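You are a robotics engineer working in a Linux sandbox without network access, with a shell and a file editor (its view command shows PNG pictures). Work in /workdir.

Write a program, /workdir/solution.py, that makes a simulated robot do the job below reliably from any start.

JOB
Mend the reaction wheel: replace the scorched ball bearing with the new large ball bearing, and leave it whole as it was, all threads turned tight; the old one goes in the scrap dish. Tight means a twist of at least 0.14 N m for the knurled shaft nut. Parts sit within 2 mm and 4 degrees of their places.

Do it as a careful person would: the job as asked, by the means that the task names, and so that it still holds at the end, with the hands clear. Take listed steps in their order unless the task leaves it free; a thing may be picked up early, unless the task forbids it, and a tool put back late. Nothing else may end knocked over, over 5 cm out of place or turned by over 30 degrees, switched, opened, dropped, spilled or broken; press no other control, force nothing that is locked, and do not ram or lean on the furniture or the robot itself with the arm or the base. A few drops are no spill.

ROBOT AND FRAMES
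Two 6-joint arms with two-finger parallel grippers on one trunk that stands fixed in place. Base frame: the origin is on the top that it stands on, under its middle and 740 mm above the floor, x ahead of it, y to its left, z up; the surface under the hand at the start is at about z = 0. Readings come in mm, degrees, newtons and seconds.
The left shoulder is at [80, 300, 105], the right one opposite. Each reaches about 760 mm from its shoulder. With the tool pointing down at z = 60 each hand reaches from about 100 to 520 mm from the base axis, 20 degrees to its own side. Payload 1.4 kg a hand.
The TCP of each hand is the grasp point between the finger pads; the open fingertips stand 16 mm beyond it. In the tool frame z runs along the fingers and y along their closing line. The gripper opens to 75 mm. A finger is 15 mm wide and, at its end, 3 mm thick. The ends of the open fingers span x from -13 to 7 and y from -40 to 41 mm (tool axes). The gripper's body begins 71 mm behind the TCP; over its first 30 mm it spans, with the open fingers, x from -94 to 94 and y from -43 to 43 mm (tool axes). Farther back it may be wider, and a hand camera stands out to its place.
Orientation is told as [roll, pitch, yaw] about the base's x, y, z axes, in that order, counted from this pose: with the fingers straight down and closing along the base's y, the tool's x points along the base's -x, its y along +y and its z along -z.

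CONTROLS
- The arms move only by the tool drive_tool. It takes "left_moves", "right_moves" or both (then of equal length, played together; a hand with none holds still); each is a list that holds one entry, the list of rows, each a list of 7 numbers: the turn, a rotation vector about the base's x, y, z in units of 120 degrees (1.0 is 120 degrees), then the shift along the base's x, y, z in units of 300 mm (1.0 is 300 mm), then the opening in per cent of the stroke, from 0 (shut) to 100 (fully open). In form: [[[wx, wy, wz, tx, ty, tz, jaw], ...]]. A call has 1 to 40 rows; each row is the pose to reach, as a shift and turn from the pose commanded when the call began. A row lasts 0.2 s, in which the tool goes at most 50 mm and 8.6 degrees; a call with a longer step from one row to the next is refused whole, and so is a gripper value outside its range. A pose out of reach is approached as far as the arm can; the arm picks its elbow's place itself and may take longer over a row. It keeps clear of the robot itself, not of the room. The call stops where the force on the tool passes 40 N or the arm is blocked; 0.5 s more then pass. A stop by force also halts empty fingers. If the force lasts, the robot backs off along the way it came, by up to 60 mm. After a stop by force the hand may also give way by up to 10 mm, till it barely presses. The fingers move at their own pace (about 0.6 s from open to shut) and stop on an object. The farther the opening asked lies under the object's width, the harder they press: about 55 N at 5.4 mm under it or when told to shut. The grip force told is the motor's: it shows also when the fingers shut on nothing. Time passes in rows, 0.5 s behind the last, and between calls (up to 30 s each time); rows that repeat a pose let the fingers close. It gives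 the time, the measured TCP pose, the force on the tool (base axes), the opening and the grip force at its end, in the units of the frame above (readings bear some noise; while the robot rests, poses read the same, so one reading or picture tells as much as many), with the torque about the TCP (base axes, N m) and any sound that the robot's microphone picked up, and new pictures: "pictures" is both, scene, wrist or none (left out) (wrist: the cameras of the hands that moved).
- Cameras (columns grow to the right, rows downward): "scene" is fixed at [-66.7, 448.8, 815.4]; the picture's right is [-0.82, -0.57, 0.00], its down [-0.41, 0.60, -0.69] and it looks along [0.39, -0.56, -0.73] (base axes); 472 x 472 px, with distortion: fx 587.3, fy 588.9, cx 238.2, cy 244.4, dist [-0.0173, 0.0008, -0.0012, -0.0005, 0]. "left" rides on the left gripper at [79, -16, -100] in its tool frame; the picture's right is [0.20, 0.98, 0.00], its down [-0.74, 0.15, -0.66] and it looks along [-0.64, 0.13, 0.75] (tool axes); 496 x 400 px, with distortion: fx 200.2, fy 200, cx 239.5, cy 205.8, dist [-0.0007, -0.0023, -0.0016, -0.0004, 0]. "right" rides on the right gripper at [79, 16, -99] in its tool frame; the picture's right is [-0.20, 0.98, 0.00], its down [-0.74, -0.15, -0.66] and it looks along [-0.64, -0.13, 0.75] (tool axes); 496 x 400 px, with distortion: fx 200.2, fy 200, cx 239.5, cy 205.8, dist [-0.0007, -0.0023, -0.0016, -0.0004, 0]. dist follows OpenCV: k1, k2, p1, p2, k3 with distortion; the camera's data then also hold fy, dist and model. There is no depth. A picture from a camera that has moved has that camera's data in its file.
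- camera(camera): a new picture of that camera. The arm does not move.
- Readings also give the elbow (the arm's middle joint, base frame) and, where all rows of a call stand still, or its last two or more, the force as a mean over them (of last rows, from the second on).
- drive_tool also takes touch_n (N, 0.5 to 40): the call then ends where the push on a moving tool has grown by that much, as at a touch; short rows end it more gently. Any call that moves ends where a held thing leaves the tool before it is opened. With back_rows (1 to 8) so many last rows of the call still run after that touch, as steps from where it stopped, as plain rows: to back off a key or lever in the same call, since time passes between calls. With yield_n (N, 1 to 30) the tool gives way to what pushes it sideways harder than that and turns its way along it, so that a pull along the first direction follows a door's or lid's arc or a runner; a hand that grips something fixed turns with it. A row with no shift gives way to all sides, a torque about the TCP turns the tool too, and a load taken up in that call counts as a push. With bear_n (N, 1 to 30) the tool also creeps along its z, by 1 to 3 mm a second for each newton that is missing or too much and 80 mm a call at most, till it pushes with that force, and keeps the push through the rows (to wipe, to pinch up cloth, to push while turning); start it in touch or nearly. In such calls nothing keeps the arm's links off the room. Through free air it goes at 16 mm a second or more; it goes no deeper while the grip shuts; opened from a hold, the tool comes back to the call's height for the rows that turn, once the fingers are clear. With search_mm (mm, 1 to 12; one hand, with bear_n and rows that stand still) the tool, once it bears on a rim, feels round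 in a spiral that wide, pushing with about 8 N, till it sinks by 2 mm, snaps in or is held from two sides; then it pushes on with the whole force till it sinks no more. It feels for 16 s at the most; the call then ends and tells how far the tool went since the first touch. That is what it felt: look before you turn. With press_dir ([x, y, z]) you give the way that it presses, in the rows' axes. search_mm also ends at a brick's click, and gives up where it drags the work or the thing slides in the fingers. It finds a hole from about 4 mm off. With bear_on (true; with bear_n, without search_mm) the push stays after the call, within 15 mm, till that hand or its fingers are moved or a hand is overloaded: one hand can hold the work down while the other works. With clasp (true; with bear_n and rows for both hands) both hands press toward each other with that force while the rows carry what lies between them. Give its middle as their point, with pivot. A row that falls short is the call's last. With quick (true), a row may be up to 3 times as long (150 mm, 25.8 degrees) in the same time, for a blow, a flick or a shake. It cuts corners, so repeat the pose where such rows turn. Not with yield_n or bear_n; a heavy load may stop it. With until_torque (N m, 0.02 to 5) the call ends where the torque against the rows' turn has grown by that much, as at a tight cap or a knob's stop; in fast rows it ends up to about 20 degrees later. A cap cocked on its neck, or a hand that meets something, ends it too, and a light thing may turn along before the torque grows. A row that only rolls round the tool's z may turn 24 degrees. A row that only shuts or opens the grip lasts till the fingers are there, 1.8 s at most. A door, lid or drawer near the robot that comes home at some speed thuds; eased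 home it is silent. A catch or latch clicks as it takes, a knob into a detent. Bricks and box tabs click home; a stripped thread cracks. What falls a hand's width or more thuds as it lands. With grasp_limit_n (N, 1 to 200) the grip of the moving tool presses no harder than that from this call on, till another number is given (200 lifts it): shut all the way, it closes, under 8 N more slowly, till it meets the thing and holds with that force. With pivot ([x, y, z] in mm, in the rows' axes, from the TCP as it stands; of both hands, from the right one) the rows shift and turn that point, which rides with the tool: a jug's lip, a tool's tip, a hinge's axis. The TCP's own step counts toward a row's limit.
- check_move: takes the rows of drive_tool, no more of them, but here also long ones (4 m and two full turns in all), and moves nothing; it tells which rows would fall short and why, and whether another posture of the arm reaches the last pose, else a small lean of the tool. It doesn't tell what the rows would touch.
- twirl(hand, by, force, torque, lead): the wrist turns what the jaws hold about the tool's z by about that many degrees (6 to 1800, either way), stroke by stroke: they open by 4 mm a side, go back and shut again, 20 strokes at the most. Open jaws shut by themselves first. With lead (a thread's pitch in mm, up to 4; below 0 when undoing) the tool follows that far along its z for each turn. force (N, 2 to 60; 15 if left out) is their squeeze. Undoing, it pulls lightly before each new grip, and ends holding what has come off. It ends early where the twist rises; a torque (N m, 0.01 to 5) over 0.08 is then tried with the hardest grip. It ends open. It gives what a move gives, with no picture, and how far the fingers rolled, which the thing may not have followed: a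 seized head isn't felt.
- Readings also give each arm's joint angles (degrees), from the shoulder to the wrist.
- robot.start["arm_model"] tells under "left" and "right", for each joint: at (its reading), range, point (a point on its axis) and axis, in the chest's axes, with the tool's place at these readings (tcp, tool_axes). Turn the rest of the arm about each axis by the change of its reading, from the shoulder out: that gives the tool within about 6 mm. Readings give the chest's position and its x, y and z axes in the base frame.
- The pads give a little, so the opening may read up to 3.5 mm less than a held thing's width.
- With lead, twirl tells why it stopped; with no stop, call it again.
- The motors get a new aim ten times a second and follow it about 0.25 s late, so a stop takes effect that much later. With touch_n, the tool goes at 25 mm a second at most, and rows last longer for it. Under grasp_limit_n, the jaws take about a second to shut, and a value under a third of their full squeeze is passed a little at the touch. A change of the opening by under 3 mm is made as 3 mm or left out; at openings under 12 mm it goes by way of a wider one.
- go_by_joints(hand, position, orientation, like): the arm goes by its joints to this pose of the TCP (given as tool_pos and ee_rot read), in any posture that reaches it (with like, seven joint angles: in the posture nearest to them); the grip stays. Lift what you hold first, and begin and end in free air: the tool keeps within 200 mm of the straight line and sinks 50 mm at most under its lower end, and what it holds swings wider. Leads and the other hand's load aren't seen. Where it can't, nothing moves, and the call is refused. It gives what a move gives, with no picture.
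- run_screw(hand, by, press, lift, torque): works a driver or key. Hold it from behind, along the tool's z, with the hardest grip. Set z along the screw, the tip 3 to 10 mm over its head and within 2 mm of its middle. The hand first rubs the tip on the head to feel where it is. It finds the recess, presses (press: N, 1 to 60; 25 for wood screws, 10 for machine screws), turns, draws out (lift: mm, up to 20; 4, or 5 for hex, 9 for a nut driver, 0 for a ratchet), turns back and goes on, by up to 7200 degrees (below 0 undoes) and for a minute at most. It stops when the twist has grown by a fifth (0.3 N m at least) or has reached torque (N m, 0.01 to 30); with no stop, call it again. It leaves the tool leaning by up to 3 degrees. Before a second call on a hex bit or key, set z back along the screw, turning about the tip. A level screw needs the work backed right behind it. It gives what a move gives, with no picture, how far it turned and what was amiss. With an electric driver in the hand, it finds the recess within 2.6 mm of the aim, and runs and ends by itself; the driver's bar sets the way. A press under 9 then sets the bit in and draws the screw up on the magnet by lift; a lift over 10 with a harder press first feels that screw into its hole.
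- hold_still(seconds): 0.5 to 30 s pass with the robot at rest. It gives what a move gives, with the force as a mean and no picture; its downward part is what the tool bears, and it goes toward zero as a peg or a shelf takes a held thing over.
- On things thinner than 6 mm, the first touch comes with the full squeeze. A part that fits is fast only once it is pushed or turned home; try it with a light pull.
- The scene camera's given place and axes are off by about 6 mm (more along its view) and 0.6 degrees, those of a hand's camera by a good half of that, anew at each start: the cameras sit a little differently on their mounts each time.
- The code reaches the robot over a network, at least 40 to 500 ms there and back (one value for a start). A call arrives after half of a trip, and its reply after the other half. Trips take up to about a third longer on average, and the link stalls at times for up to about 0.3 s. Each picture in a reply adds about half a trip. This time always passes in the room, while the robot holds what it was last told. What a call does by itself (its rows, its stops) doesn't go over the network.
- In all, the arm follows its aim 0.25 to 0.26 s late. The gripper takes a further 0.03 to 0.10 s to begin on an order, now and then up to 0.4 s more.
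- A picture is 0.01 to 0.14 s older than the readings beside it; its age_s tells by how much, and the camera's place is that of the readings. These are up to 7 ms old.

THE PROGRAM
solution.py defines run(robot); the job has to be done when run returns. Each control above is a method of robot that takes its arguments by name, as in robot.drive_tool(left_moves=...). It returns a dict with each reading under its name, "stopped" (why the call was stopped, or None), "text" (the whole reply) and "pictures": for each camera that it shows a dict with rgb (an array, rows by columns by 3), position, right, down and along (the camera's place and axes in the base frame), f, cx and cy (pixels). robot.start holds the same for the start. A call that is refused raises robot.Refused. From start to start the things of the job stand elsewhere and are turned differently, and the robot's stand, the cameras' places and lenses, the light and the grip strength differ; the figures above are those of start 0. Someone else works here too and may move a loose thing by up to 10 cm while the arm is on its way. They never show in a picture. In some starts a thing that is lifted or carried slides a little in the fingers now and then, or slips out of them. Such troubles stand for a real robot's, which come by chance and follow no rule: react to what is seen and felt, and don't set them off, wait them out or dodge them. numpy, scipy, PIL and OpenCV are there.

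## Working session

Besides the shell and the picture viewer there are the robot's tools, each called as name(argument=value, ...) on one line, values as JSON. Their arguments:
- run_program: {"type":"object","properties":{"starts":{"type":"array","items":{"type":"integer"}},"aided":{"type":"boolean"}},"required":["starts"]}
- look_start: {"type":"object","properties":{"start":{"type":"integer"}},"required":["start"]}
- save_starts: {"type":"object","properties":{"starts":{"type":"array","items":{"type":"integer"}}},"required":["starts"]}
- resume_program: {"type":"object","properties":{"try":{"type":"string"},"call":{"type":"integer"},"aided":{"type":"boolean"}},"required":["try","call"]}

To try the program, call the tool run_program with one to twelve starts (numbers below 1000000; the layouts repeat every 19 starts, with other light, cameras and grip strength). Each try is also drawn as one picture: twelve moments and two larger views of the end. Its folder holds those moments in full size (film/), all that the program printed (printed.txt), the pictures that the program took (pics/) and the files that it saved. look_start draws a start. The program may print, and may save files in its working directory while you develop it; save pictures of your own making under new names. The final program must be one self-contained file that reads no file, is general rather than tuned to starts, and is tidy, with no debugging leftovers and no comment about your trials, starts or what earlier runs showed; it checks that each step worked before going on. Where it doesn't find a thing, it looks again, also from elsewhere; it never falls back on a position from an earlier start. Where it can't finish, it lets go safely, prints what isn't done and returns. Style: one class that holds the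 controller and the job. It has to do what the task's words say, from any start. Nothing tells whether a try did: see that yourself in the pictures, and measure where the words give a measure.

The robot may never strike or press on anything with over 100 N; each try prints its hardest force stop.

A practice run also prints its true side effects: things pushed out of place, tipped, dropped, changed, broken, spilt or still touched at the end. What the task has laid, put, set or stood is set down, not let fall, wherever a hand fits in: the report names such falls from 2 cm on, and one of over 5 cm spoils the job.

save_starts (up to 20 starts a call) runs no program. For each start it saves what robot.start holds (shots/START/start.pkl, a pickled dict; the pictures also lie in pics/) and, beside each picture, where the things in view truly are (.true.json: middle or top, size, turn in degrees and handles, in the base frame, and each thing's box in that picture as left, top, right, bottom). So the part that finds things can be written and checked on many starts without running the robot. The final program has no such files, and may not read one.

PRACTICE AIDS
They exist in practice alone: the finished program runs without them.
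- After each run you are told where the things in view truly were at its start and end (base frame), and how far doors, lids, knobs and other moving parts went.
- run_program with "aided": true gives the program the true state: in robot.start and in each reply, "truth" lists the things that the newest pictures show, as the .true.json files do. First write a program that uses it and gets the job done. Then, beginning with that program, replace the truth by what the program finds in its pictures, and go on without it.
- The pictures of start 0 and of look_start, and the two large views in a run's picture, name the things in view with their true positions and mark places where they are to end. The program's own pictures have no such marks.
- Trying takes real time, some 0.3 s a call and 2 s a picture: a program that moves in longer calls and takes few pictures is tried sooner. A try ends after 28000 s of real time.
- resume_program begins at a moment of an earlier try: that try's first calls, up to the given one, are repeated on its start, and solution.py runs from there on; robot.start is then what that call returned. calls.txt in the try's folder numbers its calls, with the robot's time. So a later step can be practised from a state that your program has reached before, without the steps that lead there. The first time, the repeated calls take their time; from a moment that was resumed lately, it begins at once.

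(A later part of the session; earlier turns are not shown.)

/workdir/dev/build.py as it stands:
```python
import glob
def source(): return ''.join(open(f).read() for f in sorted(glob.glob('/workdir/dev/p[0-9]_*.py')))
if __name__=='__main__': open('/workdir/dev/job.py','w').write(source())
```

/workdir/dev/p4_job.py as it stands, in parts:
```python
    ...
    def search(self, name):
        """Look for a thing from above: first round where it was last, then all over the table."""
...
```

run_program(starts=[22,24,25,27,29,30,32,34,35,36,37,39], aided=true)

```text
start 22: the program ran to its end; ended at 550 s after 242 calls; force stops 0; side effects: none; picture: runs/031_start22/film.png
truly, at the start (base frame, mm): large ball bearing middle [280.0, -59.0, 5.0], turned 163.0 degrees; wheel cover middle [270.0, 80.0, 61.0], turned -90.0 degrees; scrap dish inside top [320.0, -210.0, 4.0], turned -90.0 degrees; scrap dish middle [320.0, -210.0, 11.0], turned -90.0 degrees; leaflet middle [489.0, -29.0, 133.0], turned -88.0 degrees
truly, at the end (base frame, mm): wheel cover middle [270.0, 80.0, 61.0], turned -90.0 degrees; scorched ball bearing middle [315.0, -204.0, 9.0], turned -107.0 degrees; scrap dish inside top [320.0, -210.0, 4.0], turned -90.0 degrees; scrap dish middle [320.0, -210.0, 11.0], turned -90.0 degrees; leaflet middle [489.0, -29.0, 133.0], turned -88.0 degrees; metal wrist band middle [197.0, -720.0, 30.0], turned -90.0 degrees; wrist band tester test button middle [347.0, -835.0, 83.0], slid to -0.0 (shut 0.0, open 5.0); metal wrist band middle [197.0, -862.0, 30.0], turned -60.0 degrees
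truly, parts that move: wrist band tester test button slides from 0 (shut) to 5 (open) mm: -0 at the start, -0 to -0 on the way, -0 at the end
## inspect new bearing 6-18 at [-1 -0] est [10 -141 5] tilt 1 true [10 -139 5] tilt 0
## drop nut at [-85 -122 34] call 67
Trying again, as the nut slipped out of the fingers.
## inspect nut 72-78 at [-83 -123] est [-81 -126 9] tilt 1 true [-82 -123 7] tilt 0
Trying again, as the cover slipped out of the fingers.
## inspect cover 212-218 at [26 172] est [30 169 45] tilt 1 true [34 169 43] tilt 0
The wheel is mended.
   TRUTH large bal [0 0] z26 tilt0 | wheel cov [0 0] z18 tilt0 | scrap dis [50 -290] z0 tilt0 | flywheel [0 0] z27 tilt0 | small bal [0 0] z54 tilt0 | knurled s [0 0] z65 tilt0 | scorched  [45 -284] z4 tilt0

start 24: the program ran to its end; ended at 885 s after 495 calls; force stops 0; side effects: none; picture: runs/031_start24/film.png
truly, at the start (base frame, mm): large ball bearing middle [99.0, -89.0, 5.0], turned 141.0 degrees; wheel cover middle [270.0, 80.0, 61.0], turned -90.0 degrees; scrap dish inside top [320.0, -210.0, 4.0], turned -90.0 degrees; scrap dish middle [320.0, -210.0, 11.0], turned -90.0 degrees; leaflet middle [539.0, 74.0, 133.0], turned -80.0 degrees
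truly, at the end (base frame, mm): large ball bearing middle [99.0, -89.0, 5.0], turned 141.0 degrees; flywheel middle [155.0, 332.0, 23.0], turned -175.0 degrees; small ball bearing middle [155.0, 332.0, 5.0], turned -176.0 degrees; knurled shaft nut middle [236.0, -47.0, 7.0], turned -179.0 degrees; wheel cover middle [338.0, 223.0, 43.0], turned -60.0 degrees; scrap dish inside top [320.0, -210.0, 4.0], turned -90.0 degrees; scrap dish middle [320.0, -210.0, 11.0], turned -90.0 degrees; metal wrist band middle [197.0, -720.0, 30.0], turned -90.0 degrees; wrist band tester test button middle [347.0, -835.0, 83.0], slid to -0.0 (shut 0.0, open 5.0); leaflet middle [539.0, 74.0, 133.0], turned -80.0 degrees; metal wrist band middle [197.0, -862.0, 30.0], turned -60.0 degrees
truly, parts that move: wrist band tester test button slides from 0 (shut) to 5 (open) mm: -0 at the start, -0 to -0 on the way, -0 at the end
## inspect new bearing 6-12 at [-0 1] est - true [-171 -169 5] tilt 0
## inspect new bearing 16-22 at [-170 -174] est [-174 -173 9] tilt 1 true [-171 -169 5] tilt 0
## drop flywheel at [4 252 110] call 93
Trying again, as the flywheel slipped out of the fingers.
## inspect flywheel 98-104 at [3 252] est - true [-115 252 23] tilt 180
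## inspect flywheel 106-106 at [-118 251] est - true [-115 252 23] tilt 180
Trying again, as the flywheel was not found.
## inspect flywheel 165-171 at [3 252] est - true [-115 252 23] tilt 180
## inspect flywheel 173-173 at [-117 251] est - true [-115 252 23] tilt 180
Trying again, as the flywheel was not found.
## inspect flywheel 228-234 at [3 252] est - true [-115 252 23] tilt 180
## inspect flywheel 236-236 at [-118 251] est - true [-115 252 23] tilt 180
Trying again, as the flywheel was not found.
## inspect flywheel 295-301 at [3 253] est - true [-115 252 23] tilt 180
## inspect flywheel 303-303 at [-118 251] est - true [-115 252 23] tilt 180
Trying again, as the flywheel was not found.
## inspect flywheel 362-368 at [3 253] est - true [-115 252 23] tilt 180
## inspect flywheel 370-370 at [-118 251] est - true [-115 252 23] tilt 180
Trying again, as the flywheel was not found.
## inspect flywheel 429-435 at [3 253] est - true [-115 252 23] tilt 180
## inspect flywheel 437-437 at [-118 251] est - true [-115 252 23] tilt 180
Stopped, as the flywheel was not found. Not done: take the flywheel off, scrap the old bearing, fit the new bearing, fit the flywheel, fit the small bearing, tighten the nut, fit the cover, see that t
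   TRUTH large bal [-171 -169] z0 tilt0 | wheel cov [68 143] z0 tilt0 | scrap dis [50 -290] z0 tilt0 | flywheel [-115 252] z8 tilt180 | small bal [-115 252] z0 tilt180 | knurled s [-34 -127] z0 tilt0 | scorched  [0 0] z26 tilt0

start 25: the program ran to its end; ended at 835 s after 482 calls; force stops 0; side effects: none; picture: runs/031_start25/film.png
truly, at the start (base frame, mm): large ball bearing middle [121.0, -24.0, 5.0], turned 176.0 degrees; wheel cover middle [270.0, 80.0, 61.0], turned -90.0 degrees; scrap dish inside top [320.0, -210.0, 4.0], turned -90.0 degrees; scrap dish middle [320.0, -210.0, 11.0], turned -90.0 degrees; leaflet middle [506.0, -50.0, 133.0], turned -92.0 degrees
truly, at the end (base frame, mm): large ball bearing middle [104.0, -473.0, 16.0], turned -89.0 degrees; flywheel middle [290.0, 427.0, 15.0], turned -13.0 degrees; small ball bearing middle [289.0, 426.0, 33.0], turned -14.0 degrees; knurled shaft nut middle [251.0, -47.0, 7.0], turned -173.0 degrees; wheel cover middle [314.0, 251.0, 43.0], turned -54.0 degrees; scorched ball bearing middle [324.0, -207.0, 9.0], turned -106.0 degrees; scrap dish inside top [320.0, -210.0, 4.0], turned -90.0 degrees; metal wrist band middle [197.0, -720.0, 30.0], turned -90.0 degrees; scrap dish middle [320.0, -210.0, 11.0], turned -90.0 degrees; wrist band tester test button middle [347.0, -835.0, 83.0], slid to -0.0 (shut 0.0, open 5.0)
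truly, parts that move: wrist band tester test button slides from 0 (shut) to 5 (open) mm: -0 at the start, -0 to -0 on the way, -0 at the end
## drop flywheel at [4 2 110] call 70
Trying again, as the flywheel slipped out of the fingers.
## hold new bearing yaw 105 lean -15
## drop new bearing at [-92 -175 78] call 125
Trying again, as the new bearing slipped out of the fingers.
## inspect new bearing 130-136 at [-93 -176] est [-97 -169 6] tilt 1 true [-94 -168 5] tilt 0
## drop new bearing at [2 -1 83] call 143
Trying again, as the new bearing slipped out of the fingers.
## inspect new bearing 148-154 at [1 0] est - true [-166 -553 16] tilt 90
Trying again, as the new bearing was not found.
## inspect new bearing 215-221 at [2 0] est - true [-166 -553 16] tilt 90
Trying again, as the new bearing was not found.
## inspect new bearing 282-288 at [2 0] est - true [-166 -553 16] tilt 90
Trying again, as the new bearing was not found.
## inspect new bearing 349-355 at [2 0] est - true [-166 -553 16] tilt 90
Trying again, as the new bearing was not found.
## inspect new bearing 416-422 at [2 0] est - true [-166 -553 16] tilt 90
Stopped, as the new bearing was not found. Not done: fit the new bearing, fit the flywheel, fit the small bearing, tighten the nut, fit the cover, see that the old bearing is still in the dish.
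   TRUTH large bal [-166 -553] z-6 tilt90 | wheel cov [44 171] z0 tilt0 | scrap dis [50 -290] z0 tilt0 | flywheel [20 347] z0 tilt0 | small bal [19 346] z27 tilt5 | knurled s [-19 -127] z0 tilt0 | scorched  [54 -287] z4 tilt0

start 27: the program ran to its end; ended at 998 s after 544 calls; force stops 0; side effects: none; picture: runs/031_start27/film.png
truly, at the start (base frame, mm): large ball bearing middle [361.0, -66.0, 5.0], turned 98.0 degrees; wheel cover middle [270.0, 80.0, 61.0], turned -90.0 degrees; scrap dish inside top [320.0, -210.0, 4.0], turned -90.0 degrees; scrap dish middle [320.0, -210.0, 11.0], turned -90.0 degrees; leaflet middle [539.0, 156.0, 133.0], turned -91.0 degrees
truly, at the end (base frame, mm): flywheel middle [270.0, 80.0, 41.0], turned -91.0 degrees; small ball bearing middle [270.0, 80.0, 59.0], turned -91.0 degrees; wheel cover middle [310.0, 251.0, 43.0], turned -55.0 degrees; scorched ball bearing middle [318.0, -211.0, 9.0], turned -106.0 degrees; scrap dish inside top [320.0, -210.0, 4.0], turned -90.0 degrees; metal wrist band middle [197.0, -720.0, 30.0], turned -90.0 degrees; scrap dish middle [320.0, -210.0, 11.0], turned -90.0 degrees; wrist band tester test button middle [347.0, -835.0, 83.0], slid to -0.0 (shut 0.0, open 5.0); metal wrist band middle [197.0, -862.0, 30.0], turned -60.0 degrees
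truly, parts that move: wrist band tester test button slides from 0 (shut) to 5 (open) mm: -0 at the start, -0 to -0 on the way, -0 at the end
## drop flywheel at [13 345 14] call 78
## hold new bearing yaw 0 lean 5
## drop flywheel at [-1 -0 84] call 124
Trying again, as the flywheel slipped out of the fingers.
## drop nut at [-2 -9 91] call 150
Trying again, as the nut slipped out of the fingers.
## inspect nut 155-161 at [-2 -9] est - true [-149 -307 14] tilt 90
## inspect nut 163-163 at [-160 -297] est - true [-149 -307 14] tilt 90
Trying again, as the nut was not found.
## inspect nut 220-226 at [-3 -8] est - true [-149 -307 14] tilt 90
## inspect nut 228-228 at [-150 -303] est - true [-149 -307 14] tilt 90
Trying again, as the nut was not found.
## inspect nut 285-291 at [-2 -8] est - true [-149 -307 14] tilt 90
## inspect nut 293-293 at [-159 -300] est - true [-149 -307 14] tilt 90
Trying again, as the nut was not found.
## inspect nut 350-356 at [-2 -8] est - true [-149 -307 14] tilt 90
## inspect nut 358-358 at [-159 -295] est - true [-149 -307 14] tilt 90
Trying again, as the nut was not found.
## inspect nut 415-421 at [-2 -8] est - true [-149 -307 14] tilt 90
## inspect nut 423-423 at [-159 -300] est - true [-149 -307 14] tilt 90
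Trying again, as the nut was not found.
## inspect nut 480-486 at [-2 -8] est - true [-149 -307 14] tilt 90
## inspect nut 488-488 at [-159 -300] est - true [-149 -307 14] tilt 90
Stopped, as the nut was not found. Not done: tighten the nut, fit the cover, see that the old bearing is still in the dish.
   TRUTH large bal [0 0] z26 tilt0 | wheel cov [40 171] z0 tilt0 | scrap dis [50 -290] z0 tilt0 | flywheel [0 0] z27 tilt0 | small bal [0 0] z54 tilt1 | knurled s [-149 -307] z-6 tilt90 | scorched  [48 -291] z4 tilt0

start 29: the program ran to its end; ended at 751 s after 497 calls; force stops 0; side effects: none; picture: runs/031_start29/film.png
truly, at the start (base frame, mm): large ball bearing middle [194.0, -114.0, 5.0], turned 148.0 degrees; wheel cover middle [270.0, 30.0, 61.0], turned -90.0 degrees; scrap dish middle [292.0, -178.0, 11.0], turned -87.0 degrees; leaflet middle [556.0, 86.0, 133.0], turned -85.0 degrees
truly, at the end (base frame, mm): large ball bearing middle [424.0, -121.0, 5.0], turned -21.0 degrees; flywheel middle [307.0, 378.0, 15.0], turned -19.0 degrees; small ball bearing middle [307.0, 377.0, 32.0], turned -19.0 degrees; wheel cover middle [300.0, 204.0, 43.0], turned -59.0 degrees; metal wrist band middle [197.0, -770.0, 30.0], turned -90.0 degrees; scrap dish middle [292.0, -178.0, 11.0], turned -87.0 degrees
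## drop new bearing at [5 -4 85] call 103
Trying again, as the new bearing slipped out of the fingers.
## inspect new bearing 108-114 at [5 -4] est - true [154 -151 5] tilt 0
## inspect new bearing 116-116 at [155 -150] est - true [154 -151 5] tilt 0
Trying again, as the new bearing was not found.
## inspect new bearing 173-179 at [5 -4] est - true [154 -151 5] tilt 0
## inspect new bearing 181-181 at [155 -150] est - true [154 -151 5] tilt 0
Trying again, as the new bearing was not found.
## inspect new bearing 238-244 at [5 -4] est - true [154 -151 5] tilt 0
## inspect new bearing 246-246 at [156 -150] est - true [154 -151 5] tilt 0
Trying again, as the new bearing was not found.
## inspect new bearing 303-309 at [5 -4] est - true [154 -151 5] tilt 0
## inspect new bearing 311-311 at [153 -148] est - true [154 -151 5] tilt 0
Trying again, as the new bearing was not found.
## inspect new bearing 368-374 at [4 -5] est - true [154 -151 5] tilt 0
## inspect new bearing 376-376 at [155 -150] est - true [154 -151 5] tilt 0
Trying again, as the new bearing was not found.
## inspect new bearing 433-439 at [4 -5] est - true [154 -151 5] tilt 0
## inspect new bearing 441-441 at [155 -149] est - true [154 -151 5] tilt 0
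Stopped, as the new bearing was not found. Not done: fit the new bearing, fit the flywheel, fit the small bearing, tighten the nut, fit the cover, see that the old bearing is still in the dish.
   TRUTH large bal [154 -151] z0 tilt0 | wheel cov [30 174] z0 tilt0 | scrap dis [22 -208] z0 tilt0 | flywheel [37 348] z0 tilt0 | small bal [37 347] z27 tilt0 | knurled s [-119 20] z0 tilt0 | scorched  [25 -209] z4 tilt0

start 30: the program ran to its end; ended at 558 s after 240 calls; force stops 1, the hardest at 40 N; side effects: rw worn was dropped, not set down; picture: runs/031_start30/film.png
truly, at the start (base frame, mm): large ball bearing middle [73.0, 106.0, 5.0], turned 106.0 degrees; wheel cover middle [270.0, 180.0, 61.0], turned -90.0 degrees; scrap dish inside top [247.0, -61.0, 4.0], turned -8.0 degrees; leaflet middle [555.0, 79.0, 133.0], turned -95.0 degrees; scrap dish middle [247.0, -61.0, 11.0], turned -8.0 degrees
truly, at the end (base frame, mm): wheel cover middle [270.0, 180.0, 61.0], turned -100.0 degrees; scorched ball bearing middle [259.0, -58.0, 9.0], turned -121.0 degrees; scrap dish inside top [247.0, -61.0, 4.0], turned -8.0 degrees; scrap dish middle [247.0, -61.0, 11.0], turned -8.0 degrees; metal wrist band middle [197.0, -620.0, 30.0], turned -90.0 degrees; wrist band tester test button middle [347.0, -735.0, 83.0], slid to -0.0 (shut 0.0, open 5.0); metal wrist band middle [197.0, -762.0, 30.0], turned -60.0 degrees; leaflet middle [555.0, 79.0, 133.0], turned -95.0 degrees
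truly, parts that move: wrist band tester test button slides from 0 (shut) to 5 (open) mm: -0 at the start, -0 to -0 on the way, -0 at the end
## drop cover at [33 164 96] call 13
Trying again, as the cover slipped out of the fingers.
## inspect cover 18-24 at [31 168] est [44 138 45] tilt 1 true [43 138 43] tilt 0
Trying again, as a move was cut short: stopped in row 1 (left hand): the force on the tool passed its limit at 40 N (the readings are from after the stop); the commanded pose is now the measured one.
## drop flywheel at [-19 301 17] call 81
## drop old bearing at [-16 -240 78] call 96
Trying again, as the old bearing slipped out of the fingers.
## inspect old bearing 101-107 at [-19 -240] est [-16 -241 12] tilt 2 true [-11 -238 9] tilt 0
The wheel is mended.
   TRUTH large bal [0 0] z26 tilt0 | wheel cov [0 0] z18 tilt0 | scrap dis [-23 -241] z0 tilt0 | flywheel [0 0] z27 tilt0 | small bal [0 0] z54 tilt0 | knurled s [0 0] z65 tilt0 | scorched  [-11 -238] z4 tilt0

start 32: the program ran to its end; ended at 623 s after 279 calls; force stops 0; side effects: none; picture: runs/031_start32/film.png
truly, at the start (base frame, mm): large ball bearing middle [89.0, -87.0, 5.0], turned -97.0 degrees; wheel cover middle [270.0, 80.0, 61.0], turned -90.0 degrees; scrap dish inside top [320.0, -210.0, 4.0], turned -90.0 degrees; scrap dish middle [320.0, -210.0, 11.0], turned -90.0 degrees; leaflet middle [476.0, 170.0, 133.0], turned -92.0 degrees
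truly, at the end (base frame, mm): wheel cover middle [270.0, 80.0, 61.0], turned -89.0 degrees; scorched ball bearing middle [319.0, -208.0, 9.0], turned -107.0 degrees; scrap dish inside top [320.0, -210.0, 4.0], turned -90.0 degrees; scrap dish middle [320.0, -210.0, 11.0], turned -90.0 degrees; metal wrist band middle [197.0, -720.0, 30.0], turned -90.0 degrees; leaflet middle [476.0, 170.0, 133.0], turned -92.0 degrees; wrist band tester test button middle [347.0, -835.0, 83.0], slid to -0.0 (shut 0.0, open 5.0); metal wrist band middle [197.0, -862.0, 30.0], turned -60.0 degrees
truly, parts that move: wrist band tester test button slides from 0 (shut) to 5 (open) mm: -0 at the start, -0 to -0 on the way, -0 at the end
## drop new bearing at [-4 -2 94] call 95
Trying again, as the new bearing slipped out of the fingers.
## inspect new bearing 100-112 at [-3 -2] est [-87 -6 9] tilt 17 true [-87 -6 10] tilt 162
## hold new bearing yaw 61 lean 15
## drop new bearing at [-38 -4 98] call 122
Trying again, as the new bearing slipped out of the fingers.
## inspect new bearing 127-139 at [-37 -5] est [-82 -58 11] tilt 23 true [-82 -59 11] tilt 157
## hold new bearing yaw 66 lean 15
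## drop new bearing at [-92 -125 51] call 147
Trying again, as the new bearing slipped out of the fingers.
## inspect new bearing 152-158 at [-91 -126] est [-87 -110 5] tilt 0 true [-86 -109 5] tilt 180
The wheel is mended.
   TRUTH large bal [0 0] z26 tilt180 | wheel cov [0 0] z18 tilt0 | scrap dis [50 -290] z0 tilt0 | flywheel [0 0] z27 tilt0 | small bal [0 0] z54 tilt0 | knurled s [0 0] z65 tilt0 | scorched  [49 -288] z4 tilt0

start 34: the program ran to its end; ended at 527 s after 257 calls; force stops 0; side effects: none; picture: runs/031_start34/film.png
truly, at the start (base frame, mm): large ball bearing middle [326.0, -56.0, 5.0], turned -127.0 degrees; wheel cover middle [270.0, 80.0, 61.0], turned -90.0 degrees; scrap dish inside top [173.0, -166.0, 4.0], turned 121.0 degrees; leaflet middle [562.0, 165.0, 133.0], turned -87.0 degrees; scrap dish middle [173.0, -166.0, 11.0], turned 121.0 degrees
truly, at the end (base frame, mm): wheel cover middle [270.0, 80.0, 61.0], turned -91.0 degrees; scorched ball bearing middle [171.0, -168.0, 9.0], turned -118.0 degrees; scrap dish inside top [170.0, -167.0, 4.0], turned 121.0 degrees; scrap dish middle [170.0, -167.0, 11.0], turned 121.0 degrees; metal wrist band middle [197.0, -720.0, 30.0], turned -90.0 degrees; wrist band tester test button middle [347.0, -835.0, 83.0], slid to -0.0 (shut 0.0, open 5.0); metal wrist band middle [197.0, -862.0, 30.0], turned -60.0 degrees
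truly, parts that move: wrist band tester test button slides from 0 (shut) to 5 (open) mm: -0 at the start, -0 to -0 on the way, -0 at the end
## inspect new bearing 6-18 at [2 3] est [54 -138 5] tilt 0 true [56 -136 5] tilt 0
## drop flywheel at [7 283 112] call 131
Trying again, as the flywheel slipped out of the fingers.
## inspect flywheel 136-142 at [8 282] est [8 318 20] tilt 1 true [7 315 15] tilt 0
## drop cover at [28 145 98] call 223
Trying again, as the cover slipped out of the fingers.
## inspect cover 228-234 at [30 145] est [45 168 44] tilt 2 true [45 169 43] tilt 0
The wheel is mended.
   TRUTH large bal [0 0] z26 tilt0 | wheel cov [0 0] z18 tilt0 | scrap dis [-100 -247] z0 tilt0 | flywheel [0 0] z27 tilt0 | small bal [0 0] z54 tilt0 | knurled s [0 0] z65 tilt0 | scorched  [-99 -248] z4 tilt0

start 35: the program ran to its end; ended at 551 s after 260 calls; force stops 0; side effects: none; picture: runs/031_start35/film.png
truly, at the start (base frame, mm): large ball bearing middle [128.0, 80.0, 5.0], turned 132.0 degrees; wheel cover middle [270.0, 80.0, 61.0], turned -90.0 degrees; scrap dish inside top [291.0, -94.0, 4.0], turned 104.0 degrees; scrap dish middle [291.0, -94.0, 11.0], turned 104.0 degrees; leaflet middle [519.0, -31.0, 133.0], turned -99.0 degrees
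truly, at the end (base frame, mm): wheel cover middle [270.0, 80.0, 61.0], turned -92.0 degrees; scorched ball bearing middle [292.0, -98.0, 9.0], turned -104.0 degrees; scrap dish inside top [291.0, -94.0, 4.0], turned 104.0 degrees; scrap dish middle [291.0, -94.0, 11.0], turned 104.0 degrees; leaflet middle [519.0, -31.0, 133.0], turned -99.0 degrees; metal wrist band middle [197.0, -720.0, 30.0], turned -90.0 degrees; wrist band tester test button middle [347.0, -835.0, 83.0], slid to -0.0 (shut 0.0, open 5.0); metal wrist band middle [197.0, -862.0, 30.0], turned -60.0 degrees
truly, parts that move: wrist band tester test button slides from 0 (shut) to 5 (open) mm: -0 at the start, -0 to -0 on the way, -0 at the end
## drop cover at [35 169 0] call 15
## drop nut at [-99 -113 1] call 62
Trying again, as the nut slipped out of the fingers.
## inspect nut 67-73 at [-97 -114] est [-91 -130 15] tilt 89 true [-91 -128 14] tilt 90
## drop flywheel at [4 116 110] call 85
Trying again, as the flywheel slipped out of the fingers.
## inspect flywheel 90-96 at [1 116] est [19 88 31] tilt 16 true [19 87 28] tilt 17
## hold flywheel yaw -72 lean 15
## hold nut yaw -91 lean -35
The wheel is mended.
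   TRUTH large bal [0 0] z26 tilt0 | wheel cov [0 0] z18 tilt0 | scrap dis [21 -174] z0 tilt0 | flywheel [0 0] z27 tilt0 | small bal [0 0] z54 tilt0 | knurled s [0 0] z65 tilt0 | scorched  [22 -178] z4 tilt0

start 36: the program ran to its end; ended at 538 s after 231 calls; force stops 0; side effects: none; picture: runs/031_start36/film.png
truly, at the start (base frame, mm): large ball bearing middle [129.0, 48.0, 5.0], turned 164.0 degrees; wheel cover middle [270.0, 80.0, 61.0], turned -90.0 degrees; scrap dish inside top [298.0, -102.0, 4.0], turned 81.0 degrees; scrap dish middle [298.0, -102.0, 11.0], turned 81.0 degrees; leaflet middle [550.0, 29.0, 133.0], turned -103.0 degrees
truly, at the end (base frame, mm): wheel cover middle [270.0, 80.0, 61.0], turned -96.0 degrees; scorched ball bearing middle [303.0, -108.0, 9.0], turned -104.0 degrees; scrap dish inside top [298.0, -102.0, 4.0], turned 81.0 degrees; scrap dish middle [298.0, -102.0, 11.0], turned 81.0 degrees; leaflet middle [550.0, 29.0, 133.0], turned -103.0 degrees; metal wrist band middle [197.0, -720.0, 30.0], turned -90.0 degrees; wrist band tester test button middle [347.0, -835.0, 83.0], slid to -0.0 (shut 0.0, open 5.0); metal wrist band middle [197.0, -862.0, 30.0], turned -60.0 degrees
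truly, parts that move: wrist band tester test button slides from 0 (shut) to 5 (open) mm: -0 at the start, -0 to -0 on the way, -0 at the end
## drop cover at [24 169 5] call 14
## drop flywheel at [2 300 111] call 70
Trying again, as the flywheel slipped out of the fingers.
## inspect flywheel 75-81 at [-1 300] est - true [10 219 47] tilt 55
## inspect flywheel 83-89 at [4 210] est [6 223 50] tilt 54 true [10 219 47] tilt 55
## drop old bearing at [27 -182 28] call 100
Trying again, as the old bearing slipped out of the fingers.
## inspect old bearing 105-111 at [29 -182] est [34 -190 10] tilt 1 true [33 -188 9] tilt 0
## hold flywheel yaw 106 lean -35
The wheel is mended.
   TRUTH large bal [0 0] z26 tilt0 | wheel cov [0 0] z18 tilt0 | scrap dis [28 -182] z0 tilt0 | flywheel [0 0] z27 tilt0 | small bal [0 0] z54 tilt0 | knurled s [0 0] z65 tilt0 | scorched  [33 -188] z4 tilt0

start 37: the program ran to its end; ended at 145 s after 66 calls; force stops 0; side effects: none; picture: runs/031_start37/film.png
truly, at the start (base frame, mm): large ball bearing middle [126.0, 196.0, 5.0], turned -130.0 degrees; wheel cover middle [270.0, 180.0, 61.0], turned -90.0 degrees; scrap dish inside top [276.0, -7.0, 4.0], turned 2.0 degrees; leaflet middle [512.0, 130.0, 133.0], turned -78.0 degrees; scrap dish middle [276.0, -7.0, 11.0], turned 2.0 degrees
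truly, at the end (base frame, mm): large ball bearing middle [126.0, 196.0, 5.0], turned -130.0 degrees; wheel cover middle [270.0, 180.0, 61.0], turned -90.0 degrees; scrap dish inside top [276.0, -7.0, 4.0], turned 2.0 degrees; metal wrist band middle [197.0, -620.0, 30.0], turned -90.0 degrees; wrist band tester test button middle [347.0, -735.0, 83.0], slid to -0.0 (shut 0.0, open 5.0); metal wrist band middle [197.0, -762.0, 30.0], turned -60.0 degrees
truly, parts that move: wrist band tester test button slides from 0 (shut) to 5 (open) mm: -0 at the start, -0 to -0 on the way, -0 at the end
## inspect new bearing 6-12 at [0 4] est - true [-144 16 5] tilt 0
## inspect new bearing 16-16 at [-144 14] est - true [-144 16 5] tilt 0
Stopped, as the new bearing was not found. Not done: find the things, take the cover off, take the nut off, take the flywheel off, scrap the old bearing, fit the new bearing, fit the flywheel, fit the
   TRUTH large bal [-144 16] z0 tilt0 | wheel cov [0 0] z18 tilt0 | scrap dis [6 -187] z0 tilt0

start 39: the program ran to its end; ended at 836 s after 396 calls; force stops 0; side effects: none; picture: runs/031_start39/film.png
truly, at the start (base frame, mm): large ball bearing middle [108.0, -43.0, 5.0], turned 98.0 degrees; wheel cover middle [170.0, 80.0, 61.0], turned -90.0 degrees; scrap dish inside top [220.0, -210.0, 4.0], turned -90.0 degrees; scrap dish middle [220.0, -210.0, 11.0], turned -90.0 degrees; leaflet middle [474.0, -15.0, 133.0], turned -78.0 degrees
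truly, at the end (base frame, mm): large ball bearing middle [108.0, -43.0, 5.0], turned 98.0 degrees; flywheel middle [170.0, 80.0, 41.0], turned -90.0 degrees; small ball bearing middle [170.0, 80.0, 59.0], turned -90.0 degrees; knurled shaft nut middle [170.0, 80.0, 72.0], turned -90.0 degrees; scrap dish inside top [220.0, -210.0, 4.0], turned -90.0 degrees; scrap dish middle [220.0, -210.0, 11.0], turned -90.0 degrees; metal wrist band middle [97.0, -720.0, 30.0], turned -90.0 degrees
truly, parts that move: wrist band tester test button slides from 0 (shut) to 5 (open) mm: -0 at the start, -0 to -0 on the way, -0 at the end
## drop cover at [113 158 96] call 14
Trying again, as the cover slipped out of the fingers.
## inspect cover 19-25 at [114 159] est - true [304 107 42] tilt 139
Trying again, as the cover was not found.
## inspect cover 82-88 at [116 159] est - true [332 209 39] tilt 131
## inspect cover 138-138 at [340 696] est - true [332 209 39] tilt 131
Trying again, as the cover was not found.
## inspect cover 145-151 at [116 159] est - true [332 209 39] tilt 131
## inspect cover 201-201 at [337 697] est - true [332 209 39] tilt 131
Trying again, as the cover was not found.
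## inspect cover 208-214 at [116 159] est - true [332 209 39] tilt 131
## inspect cover 264-264 at [340 695] est - true [332 209 39] tilt 131
Trying again, as the cover was not found.
## inspect cover 271-277 at [117 159] est - true [332 209 39] tilt 131
Trying again, as the cover was not found.
## inspect cover 334-340 at [117 159] est - true [332 209 39] tilt 131
## inspect cover 390-390 at [339 699] est - true [332 209 39] tilt 131
Stopped, as the cover was not found. Not done: take the cover off, take the nut off, take the flywheel off, scrap the old bearing, fit the new bearing, fit the flywheel, fit the small bearing, tighten
   TRUTH large bal [-62 -123] z0 tilt0 | wheel cov [332 209] z-44 tilt131 | scrap dis [50 -290] z0 tilt0 | flywheel [0 0] z27 tilt0 | small bal [0 0] z54 tilt0 | knurled s [0 0] z65 tilt0
```

```bash
cd /workdir; cut -c1-200 runs/031_start37/log.txt | head -70; echo; cat dev/off.py dev/ev.py dev/mock.py | cut -c1-220
```

```text
== find the things: checkpoint 0 t=0 bias [0.00 0.00 0.00 0.00 0.00 0.00] lag [0.45 0.70 0.60 0.30 0.50 0.65] err [0.0 0.0 0.0 0.0 0.0 0.0] jig [0.0 0.0 0.0] {}
   TRUTH large bal [-144 16] z0 tilt0 | wheel cov [0 0] z18 tilt0 | scrap dis [6 -187] z0 tilt0
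 1 t3 go [212.0 -468.6 185.0] miss [0.1 1.0 -0.8 0.2 0.2 -0.3] F [0.4 0.4 -1.2] Tz 0.00 w 75.1 
 2 t6 go [241.1 396.3 200.0] miss [1.0 -0.0 0.2 -0.1 -0.2 0.2] F [1.2 1.1 0.9] Tz -0.03 w 75.1 {'jaw': 75}
 3 t9 go [265.1 300.1 200.0] miss [-1.3 3.1 0.8 0.6 -0.3 0.5] F [-0.6 1.0 -0.5] Tz -0.01 w 75.1 {'jaw': 75}
 4 t11 go [237.6 197.6 200.0] miss [-2.0 -0.5 1.1 -0.1 0.1 0.1] F [-0.3 1.2 -0.4] Tz -0.01 w 75.1 {'jaw': 75}
 5 t14 go [177.7 132.2 200.0] miss [1.4 -0.4 0.7 -0.0 -0.3 -0.2] F [0.7 1.5 -1.5] Tz -0.05 w 75.1 {'jaw': 75}
 6 t16 go [95.7 98.2 200.0] miss [-1.9 -1.8 -0.1 -0.1 0.0 -0.0] F [-0.3 0.6 -1.5] Tz 0.02 w 75.1 {'jaw': 75}
     reg True [-21.63 18.16 3.81 -2.13 -4.40 -5.85]
     reg False 
     reg True [3.77 -1.74 0.11 -0.20 -0.08 -0.22]
     reg True [0.14 0.28 1.12 0.44 -0.05 -0.11]
     reg True [-1.36 -0.38 -0.03 -0.06 0.06 -0.22]
     dish None
     dish None
     dish (105, np.float64(0.95), '[4.8 -189.3 -1.9]', 4)
     dish (105, np.float64(0.95), '[4.7 -187.8 -0.2]', 4)
     dish (105, np.float64(0.95), '[5.1 -187.6 0.8]', 4)
     fit new bearing 7 0.12 at [179.09 59.09 -0.01] tilt [-0.0 0.0] moved [-12.5 -9.4 -0.0 -0.0 -0.0] sd [2.21 0.65 2.03 0.30 0.30]
     fit new bearing 8 0.13 at [190.31 82.57 -0.59] tilt [-0.0 -0.0] moved [-14.8 -14.4 -0.6 0.0 -0.0] sd [2.48 0.68 1.90 0.30 0.30]
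 8 t27 go [-0.2 6.8 119.5] miss [-0.6 -0.6 0.6 -0.7 -0.1 -0.5] F [-0.3 -0.8 1.0] Tz 0.02 w 75.1 
     reg True [0.03 0.23 0.09 -1.46 -0.38 0.35]
 10 t32 go [-4.9 5.5 119.5] miss [1.5 1.7 -0.6 0.2 0.1 0.4] F [0.8 -0.2 0.6] Tz -0.03 w 75.1 
     reg True [-1.03 1.97 0.01 0.37 -0.13 0.41]
 12 t36 go [-5.4 -0.4 119.5] miss [-1.7 1.5 -0.8 0.4 0.2 -0.2] F [-0.9 1.2 -1.4] Tz -0.02 w 75.1 
     reg True [1.20 0.59 0.32 -0.23 0.36 -0.08]
## inspect new bearing 6-12 at [0 4] est - true [-144 16 5] tilt 0
 14 t41 go [14.6 20.1 160.0] miss [0.9 -0.5 -0.7 -0.0 -0.1 -0.3] F [-1.9 0.3 -1.9] Tz 0.04 w 75.1 
     reg True [0.28 -0.95 -0.71 -0.01 -0.35 -0.16]
 16 t43 go [-49.7 47.4 135.0] miss [-0.4 -1.5 0.2 0.2 0.1 0.1] F [0.4 -2.0 1.5] Tz 0.00 w 75.1 
     reg True [1.47 -0.55 0.91 0.08 -0.14 0.09]
## inspect new bearing 16-16 at [-144 14] est - true [-144 16 5] tilt 0
 18 t46 go [-25.5 -45.8 160.0] miss [1.6 3.1 0.2 0.3 -0.1 0.3] F [0.8 -0.7 -0.1] Tz 0.02 w 75.1 
     reg True [-1.45 0.91 -0.67 0.21 0.45 0.03]
 20 t48 go [-78.9 -0.4 135.0] miss [-1.8 0.1 -0.0 -0.4 0.1 0.3] F [2.5 -0.7 1.7] Tz 0.05 w 75.1 
     reg True [1.87 -1.76 0.15 -0.24 -0.35 -0.00]
 22 t52 go [-35.0 101.4 135.0] miss [-1.2 -0.2 -0.1 -0.2 -0.2 -0.6] F [-2.0 -0.5 -1.3] Tz 0.00 w 75.1 
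     reg True [-0.36 1.88 1.06 0.06 0.10 0.11]
 24 t54 go [34.3 94.5 160.0] miss [3.3 -2.0 -0.7 0.0 -0.1 -0.3] F [-0.2 -0.1 -0.1] Tz 0.03 w 75.1 
     reg True [-1.52 -0.29 -0.07 -0.23 0.37 -0.30]
 26 t58 go [-121.1 -37.2 135.0] miss [0.1 -2.1 2.1 -0.7 -0.5 -0.2] F [0.1 1.3 -0.4] Tz -0.02 w 75.1 
     reg True [1.57 -1.59 -1.80 0.12 -0.42 0.50]
 28 t60 go [-83.1 -96.4 160.0] miss [1.6 3.4 -2.0 0.5 -0.0 0.2] F [-1.0 1.3 -1.3] Tz 0.00 w 75.1 
     reg True [-0.85 1.44 0.43 0.22 0.03 -0.31]
 30 t65 go [-37.8 157.9 135.0] miss [2.1 0.6 1.4 -0.2 -0.3 0.4] F [0.5 -0.8 1.1] Tz 0.03 w 75.1 
     reg True [0.26 0.84 2.59 -0.35 0.20 -0.10]
 32 t69 go [50.9 -109.5 160.0] miss [-2.6 -1.0 -0.7 0.1 0.3 -0.3] F [-3.3 1.9 -2.7] Tz 0.03 w 75.1 
     reg True [0.21 0.39 -1.06 0.41 -0.06 -0.05]
 34 t73 go [30.8 171.4 160.0] miss [0.9 0.2 -0.1 -0.2 0.1 -0.1] F [-0.3 -1.1 0.4] Tz 0.02 w 75.1 
     reg True [-0.97 -1.46 -0.46 -0.35 0.18 0.02]
 36 t79 go [-172.2 -60.8 135.0] miss [0.2 -3.5 2.1 -0.8 -0.3 0.1] F [-0.1 2.5 -1.8] Tz -0.01 w 75.1 
     reg True [0.47 -1.15 -2.10 0.04 -0.44 0.15]
 38 t81 go [-153.0 -128.2 160.0] miss [3.2 1.9 1.0 -0.3 -0.4 0.2] F [-2.3 3.1 -1.1] Tz -0.02 w 75.1 
     reg True [-0.85 1.48 0.75 0.31 0.14 -0.03]
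 40 t84 go [-28.8 -180.2 160.0] miss [-0.3 -2.1 -1.8 0.2 -0.2 -0.1] F [-2.5 2.1 -1.4] Tz -0.03 w 75.1 
     reg True [0.51 0.48 0.71 0.09 -0.04 0.01]
 42 t90 go [-56.8 210.9 135.0] miss [0.7 0.1 0.9 -0.2 0.0 0.2] F [0.3 -0.1 -0.7] Tz -0.01 w 75.1 
     reg True [-0.66 0.39 1.44 -0.53 -0.12 -0.14]
 44 t92 go [4.6 244.0 160.0] miss [0.0 -2.0 1.1 -0.1 -0.2 0.0] F [-0.8 1.2 -0.4] Tz -0.04 w 75.1 
     reg False 
 46 t97 go [119.9 -167.3 150.0] miss [1.0 -1.8 -1.9 -0.1 0.2 -0.3] F [-2.8 1.9 -2.3] Tz 0.03 w 75.1 
     reg False 
 48 t103 go [-90.6 256.3 135.0] miss [-1.5 -2.1 0.2 0.1 0.1 0.1] F [-0.4 -0.9 -0.7] Tz 0.02 w 75.1 
     reg False 
 50 t110 go [-125.5 -224.2 160.0] miss [0.6 0.4 -0.8 -0.1 0.0 -0.2] F [-1.4 3.0 -1.4] Tz 0.02 w 75.1 
     reg False 
 52 t113 go [20.3 -255.5 150.0] miss [2.6 1.3 -1.9 0.6 0.1 0.1] F [-0.1 -0.3 0.8] Tz -0.01 w 75.1 
     reg False 
 54 t120 go [-41.1 305.8 160.0] miss [-0.0 0.4 -0.3 0.2 -0.1 0.1] F [-1.4 -2.4 -2.5] Tz -0.03 w 75.1 
     reg False 

import sys,pickle,types,copy; sys.path.insert(0,'/workdir/dev')
import build; open('/workdir/dev/job.py','w').write(build.source())
from job import *
np.set_printoptions(precision=2,suppress=True,linewidth=200)
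def mender(s=0):
    st=pickle.load(open(f'/workdir/shots/{s}/start.pkl','rb'))
    return WheelMender(types.SimpleNamespace(start=st,Refused=ValueError))
def feed(m,o):
    m.now.update(o); m.now['pictures']=dict(o['pictures']); m.read_joints(); return m.snap()
def draw(m,v,items,scale=2,crop=None,blind=True):
    im=(np.clip(v.image*.6,0,1)**(1/2.2)*255).astype(np.uint8)
    if blind: im[(v.blind>0)&(cv2.erode(v.blind,np.ones((3,3)))==0)]=(0,200,200)
    im=cv2.resize(im,None,fx=scale,fy=scale,interpolation=cv2.INTER_CUBIC)
    for T,o in items:
        P,u,n=m.trace(v,T,o if callable(o) else (lambda e:m.part_outline(o,e)))
        for a,b in zip(u,n):
            a=(a+.5)*scale-.5; cv2.line(im,tuple(a.round().astype(int).tolist()),tuple((a+4*b).round().astype(int).tolist()),(0,255,0),1); cv2.circle(im,tuple(a.round().astype(int).tolist()),1,(255,0,0),-1)
    if crop is not None:
        c,h=crop; c=((m.project(v,c)+.5)*scale).astype(int); im=np.pad(im,((h,h),(h,h),(0,0)))[max(c[1],0):max(c[1],0)+2*h,max(c[0],0):max(c[0],0)+2*h]
    return im[::-1,::-1]
def sheet(ims,cols,out='/tmp/a.png'):
    h=max(i.shape[0] for i in ims); w=max(i.shape[1] for i in ims); W=np.zeros((h*((len(ims)+cols-1)//cols),w*cols,3),np.uint8)
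    for k,i in enumerate(ims): W[h*(k//cols):h*(k//cols)+i.shape[0],w*(k%cols):w*(k%cols)+i.shape[1]]=i
    cv2.imwrite(out,W[...,::-1])
"""detector evaluation on saved views: python3 dev/ev.py RUN... """
import sys,time; sys.path.insert(0,'/workdir/dev')
from off import *
NAMES={'cover':'wheel cover','nut':'knurled shaft nut','flywheel':'flywheel','small bearing':'small ball bearing','old bearing':'scorched ball bearing','new bearing':'large ball bearing','dish':'scrap dish'}
def load(run):
    s=int(run.split('start')[1])%19; m=mender(s); vs=pickle.load(open(f'/workdir/runs/{run}/views.pkl','rb'))
    for v in vs: v.image=v.image.astype(np.float32)
    return m,vs
def setup(m,v):
    m.error[18:]=[*v.jig[:2,3],gap(v.jig,np.eye(4))[5]]; m.mount=v.mount; m.stack=dict(v.stack)
def truth(v,name):
    t=v.true.get(NAMES[name]); o=v.true.get('wheel0')
    if not t or not o: return None
    return np.r_[v.jig[:2,3]+np.array(t['centre'][:2])-o['centre'][:2],t['foot_top_z'][0]]
if __name__=='__main__':
  for run in sys.argv[1:]:
    m,vs=load(run); print(run,len(vs),list(vs[-1].true))
    for k,v in enumerate(vs):
        setup(m,v)
        out=[]
        for name in ['cover','nut','flywheel','small bearing','old bearing','new bearing']:
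            t=truth(v,name)
            for f in m.sightings(v,name):
                e=np.linalg.norm(f.pose[:2,3]-t[:2]) if t is not None else 999
                if f.good or e<20: out.append(f"{name[:7]}:{'T' if e<20 else 'F!'}{'' if e<20 else np.round(f.pose[:2,3]-v.jig[:2,3])} {f.count}/{f.share:.2f} d{np.linalg.norm(f.pose[:3,3]-v.eye):.0f} z{f.pose[2,3]:.0f}"
        print(k,v.n,' | '.join(out))
"""kinematic test of planning with moved things: python3 mock.py RUN..."""
import sys,re,glob,json; sys.path.insert(0,'/workdir/dev')
from off import *
class Mock(WheelMender):
    def __init__(s,d): s.__dict__.update(copy.deepcopy(d)); s.worst=(99,''); s.bias*=0; s.truth={}; s.skip=None
    def call(s,c,**k): return {'text':''}
    def is_free(s,g):
        if s.joints_for(g) is None: return False
        P=carry(g,s.hand_points(45)); return np.linalg.norm(P[:,:2],axis=1).min()>45 and np.linalg.norm(P[:,:2]-s.column,axis=1).min()>55
    def go(s,*goals,jaw=None,**k):
        if jaw is not None: s.jaw=jaw
        if not s.held: s.width=s.jaw
        keep=s.places; s.places={**keep,**s.truth}
        if s.held: s.places.pop(s.held.name,None)
        ob=s.obstacles(s.skip); s.places=keep
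        pts=s.hand_points(s.width)
        for g in goals:
            e=s.solve(g,s.q,slack=SLACK); e=e[0] if e[1] else s.joints_for(g,SLACK)
            if e is None: raise RuntimeError('go: out of reach')
            for sh in np.linspace(0,1,14)[1:]:
                T=s.true_chain(s.between(s.q,e,sh))[0]; c=s.clearances(T,pts,ob); i=c.argmin()
                if c[i]<s.worst[0]: s.worst=(round(c[i]),(ob[i]-[*s.jig[:2,3],0,0]).round().tolist(),(T[:3,3]-s.jig[:3,3]).round().tolist(),bool(s.held))
            s.q=e
        return True
    def set_jaw(s,w,**k): s.jaw=w; s.width=max(w,PARTS[s.skip].width-1)
    def look(s): return None
    def gauge(s,*a): pass
    def note(s,v,n): s.places[n]=s.truth[n]; return True
    def fit_part(s,v,n,*a): return types.SimpleNamespace(good=True,pose=s.truth[n])
rng=np.random.default_rng(int(sys.argv[1]))
for run in sys.argv[2:]:
    log=open(f'/workdir/runs/{run}/log.txt').read()
    for text,name in [('fit the new bearing','new bearing'),('fit the flywheel','flywheel'),('tighten the nut','nut'),('fit the cover','cover')]:
        n=re.search('== '+text+r': checkpoint (\d+)',log)
        if not n: continue
        d=pickle.load(open(f'/workdir/runs/{run}/ck_{n.group(1)}.pkl','rb'))
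        if name not in d['places']: continue
        k=0
        while k<8:
            m=Mock(d); a=rng.uniform(0,6.3); r=rng.uniform(40,100)*(k>0); T=pose([r*np.cos(a),r*np.sin(a),0])@m.places[name]
            ob=m.obstacles(name)
            if k and ((np.linalg.norm(ob[:,:2]-T[:2,3],axis=1)-ob[:,2]).min()<PARTS[name].radius+3 or m.on_jig(T[:3,3],PARTS[name].radius)): continue
            k+=1; m.truth={name:T}; m.skip=name
            try:
                m.fetch(name); m.travel(m.over_seat(name,m.clear_height(name)),m.held.pose); r='ok'
            except RuntimeError as e: r='FAIL '+str(e)
            if r!='ok' or m.worst[0]<2: print(run,name,k,(T[:2,3]-m.jig[:2,3]).round(),'col',round(np.linalg.norm(T[:2,3]-m.column)),r,m.worst,m.held and round(m.lean_in(m.held.pose)),flush=True)
```

```bash
cd /workdir; python3 - <<'E'
import glob,re
n=0;runs=0
for f in sorted(glob.glob('runs/*/log.txt')):
    L=open(f).read().split('\n')
    if any('fit the cover: check' in l for l in L): runs+=1
    for i,l in enumerate(L):
        if l.startswith('Trying again') and 'slipped' in l:
            if any(x.startswith('## drop') for x in L[max(0,i-6):i]): continue
            gos=[x for x in L[:i] if ' go [' in x or ' jaw ' in x][-2:]
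            st=[x for x in L[:i] if x.startswith('== ') and 'recover' not in x][-1].split(':')[0]
            row=[re.search(r'row \d+',x).group(0) for x in L[max(0,i-3):i] if 'left the tool' in x]
            name=l.split('the ')[1].split(' slipped')[0]
            key={'cover':'wheel cov','nut':'knurled s','old bearing':'scorched ','new bearing':'large bal','small bearing':'small bal','flywheel':'flywheel'}[name]
            tr=[x for x in L[i:] if 'TRUTH' in x][:2]
            t=[p for p in tr[-1].replace('TRUTH','').split('|') if key in p] if tr else ''
            print(f.split('/')[1],st[3:],'|',name,row,'| prev:',' '.join(gos[-1].split()[:6]),'| ->',t)
            n+=1
print(n,runs)
E
```

```text
019_start10 take the cover off | cover ['row 1'] | prev: 16 t43 go [0.7 168.0 102.7] | -> [' wheel cov [20 158] z0 tilt0 ']
019_start10 tighten the nut | nut ['row 36'] | prev: 190 jaw 0 -> 26.9 43.0 | -> [' knurled s [0 0] z65 tilt0 ']
019_start13 tighten the nut | nut ['row 33'] | prev: 177 jaw 0 -> 26.6 30.9 | -> [' knurled s [0 0] z65 tilt0 ']
019_start14 take the cover off | cover ['row 7'] | prev: 10 t28 go [-2.0 1.6 119.0] | -> [' wheel cov [0 0] z19 tilt0 ']
019_start16 tighten the nut | nut ['row 30'] | prev: 180 jaw 0 -> 26.6 30.4 | -> [' knurled s [0 0] z65 tilt0 ']
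019_start17 take the nut off | nut ['row 6'] | prev: 56 t145 go [-1.1 -0.2 106.0] | -> [' knurled s [-110 -115] z0 tilt180']
019_start18 take the cover off | cover ['row 7'] | prev: 16 t34 go [-2.5 0.1 110.3] | -> [' wheel cov [0 0] z19 tilt0 ']
019_start6 take the cover off | cover ['row 11'] | prev: 15 t33 go [-1.0 1.3 173.7] | -> [' wheel cov [104 162] z0 tilt0 ']
019_start6 fit the new bearing | new bearing ['row 6'] | prev: 109 t220 go [-153.9 -99.6 41.2] | -> ['    large bal [-141 -88] z0 tilt180 ']
019_start9 fit the flywheel | flywheel ['row 5'] | prev: 115 t232 go [17.8 407.8 47.7] | -> [' flywheel [15 412] z0 tilt0 ']
021_start0 exercise nut | nut ['row 13'] | prev: 112 jaw 0 -> 26.7 54.6 | -> [' knurled s [0 0] z72 tilt0']
024_start14 exercise nut | nut ['row 5'] | prev: 150 t300 go [25.4 132.5 37.6] | -> [' knurled s [28 126] z0 tilt0']
026_start2 take the nut off | nut ['row 10'] | prev: 108 jaw 0 -> 26.7 56.8 | -> [' knurled s [0 0] z72 tilt0']
026_start2 take the nut off | nut ['row 13'] | prev: 117 jaw 0 -> 26.7 57.3 | -> [' knurled s [0 0] z72 tilt0']
027_start14 take the flywheel off | flywheel ['row 1'] | prev: 71 t180 go [-1.7 0.6 64.3] | -> [' flywheel [0 0] z26 tilt1 ']
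028_start11 scrap the old bearing | old bearing [] | prev: 86 t195 go [-1.6 0.7 51.8] | -> [' scorched  [0 0] z37 tilt0']
028_start9 take the cover off | cover ['row 6'] | prev: 10 t23 go [-0.8 1.8 119.2] | -> [' wheel cov [0 0] z19 tilt0 ']
028_start9 scrap the old bearing | old bearing ['row 3'] | prev: 105 t197 go [-0.6 1.4 50.5] | -> [' scorched  [0 0] z52 tilt0']
031_start22 fit the cover | cover [] | prev: 208 jaw 0 -> 29.2 56.5 | -> [' wheel cov [34 169] z0 tilt0 ']
19 33
```

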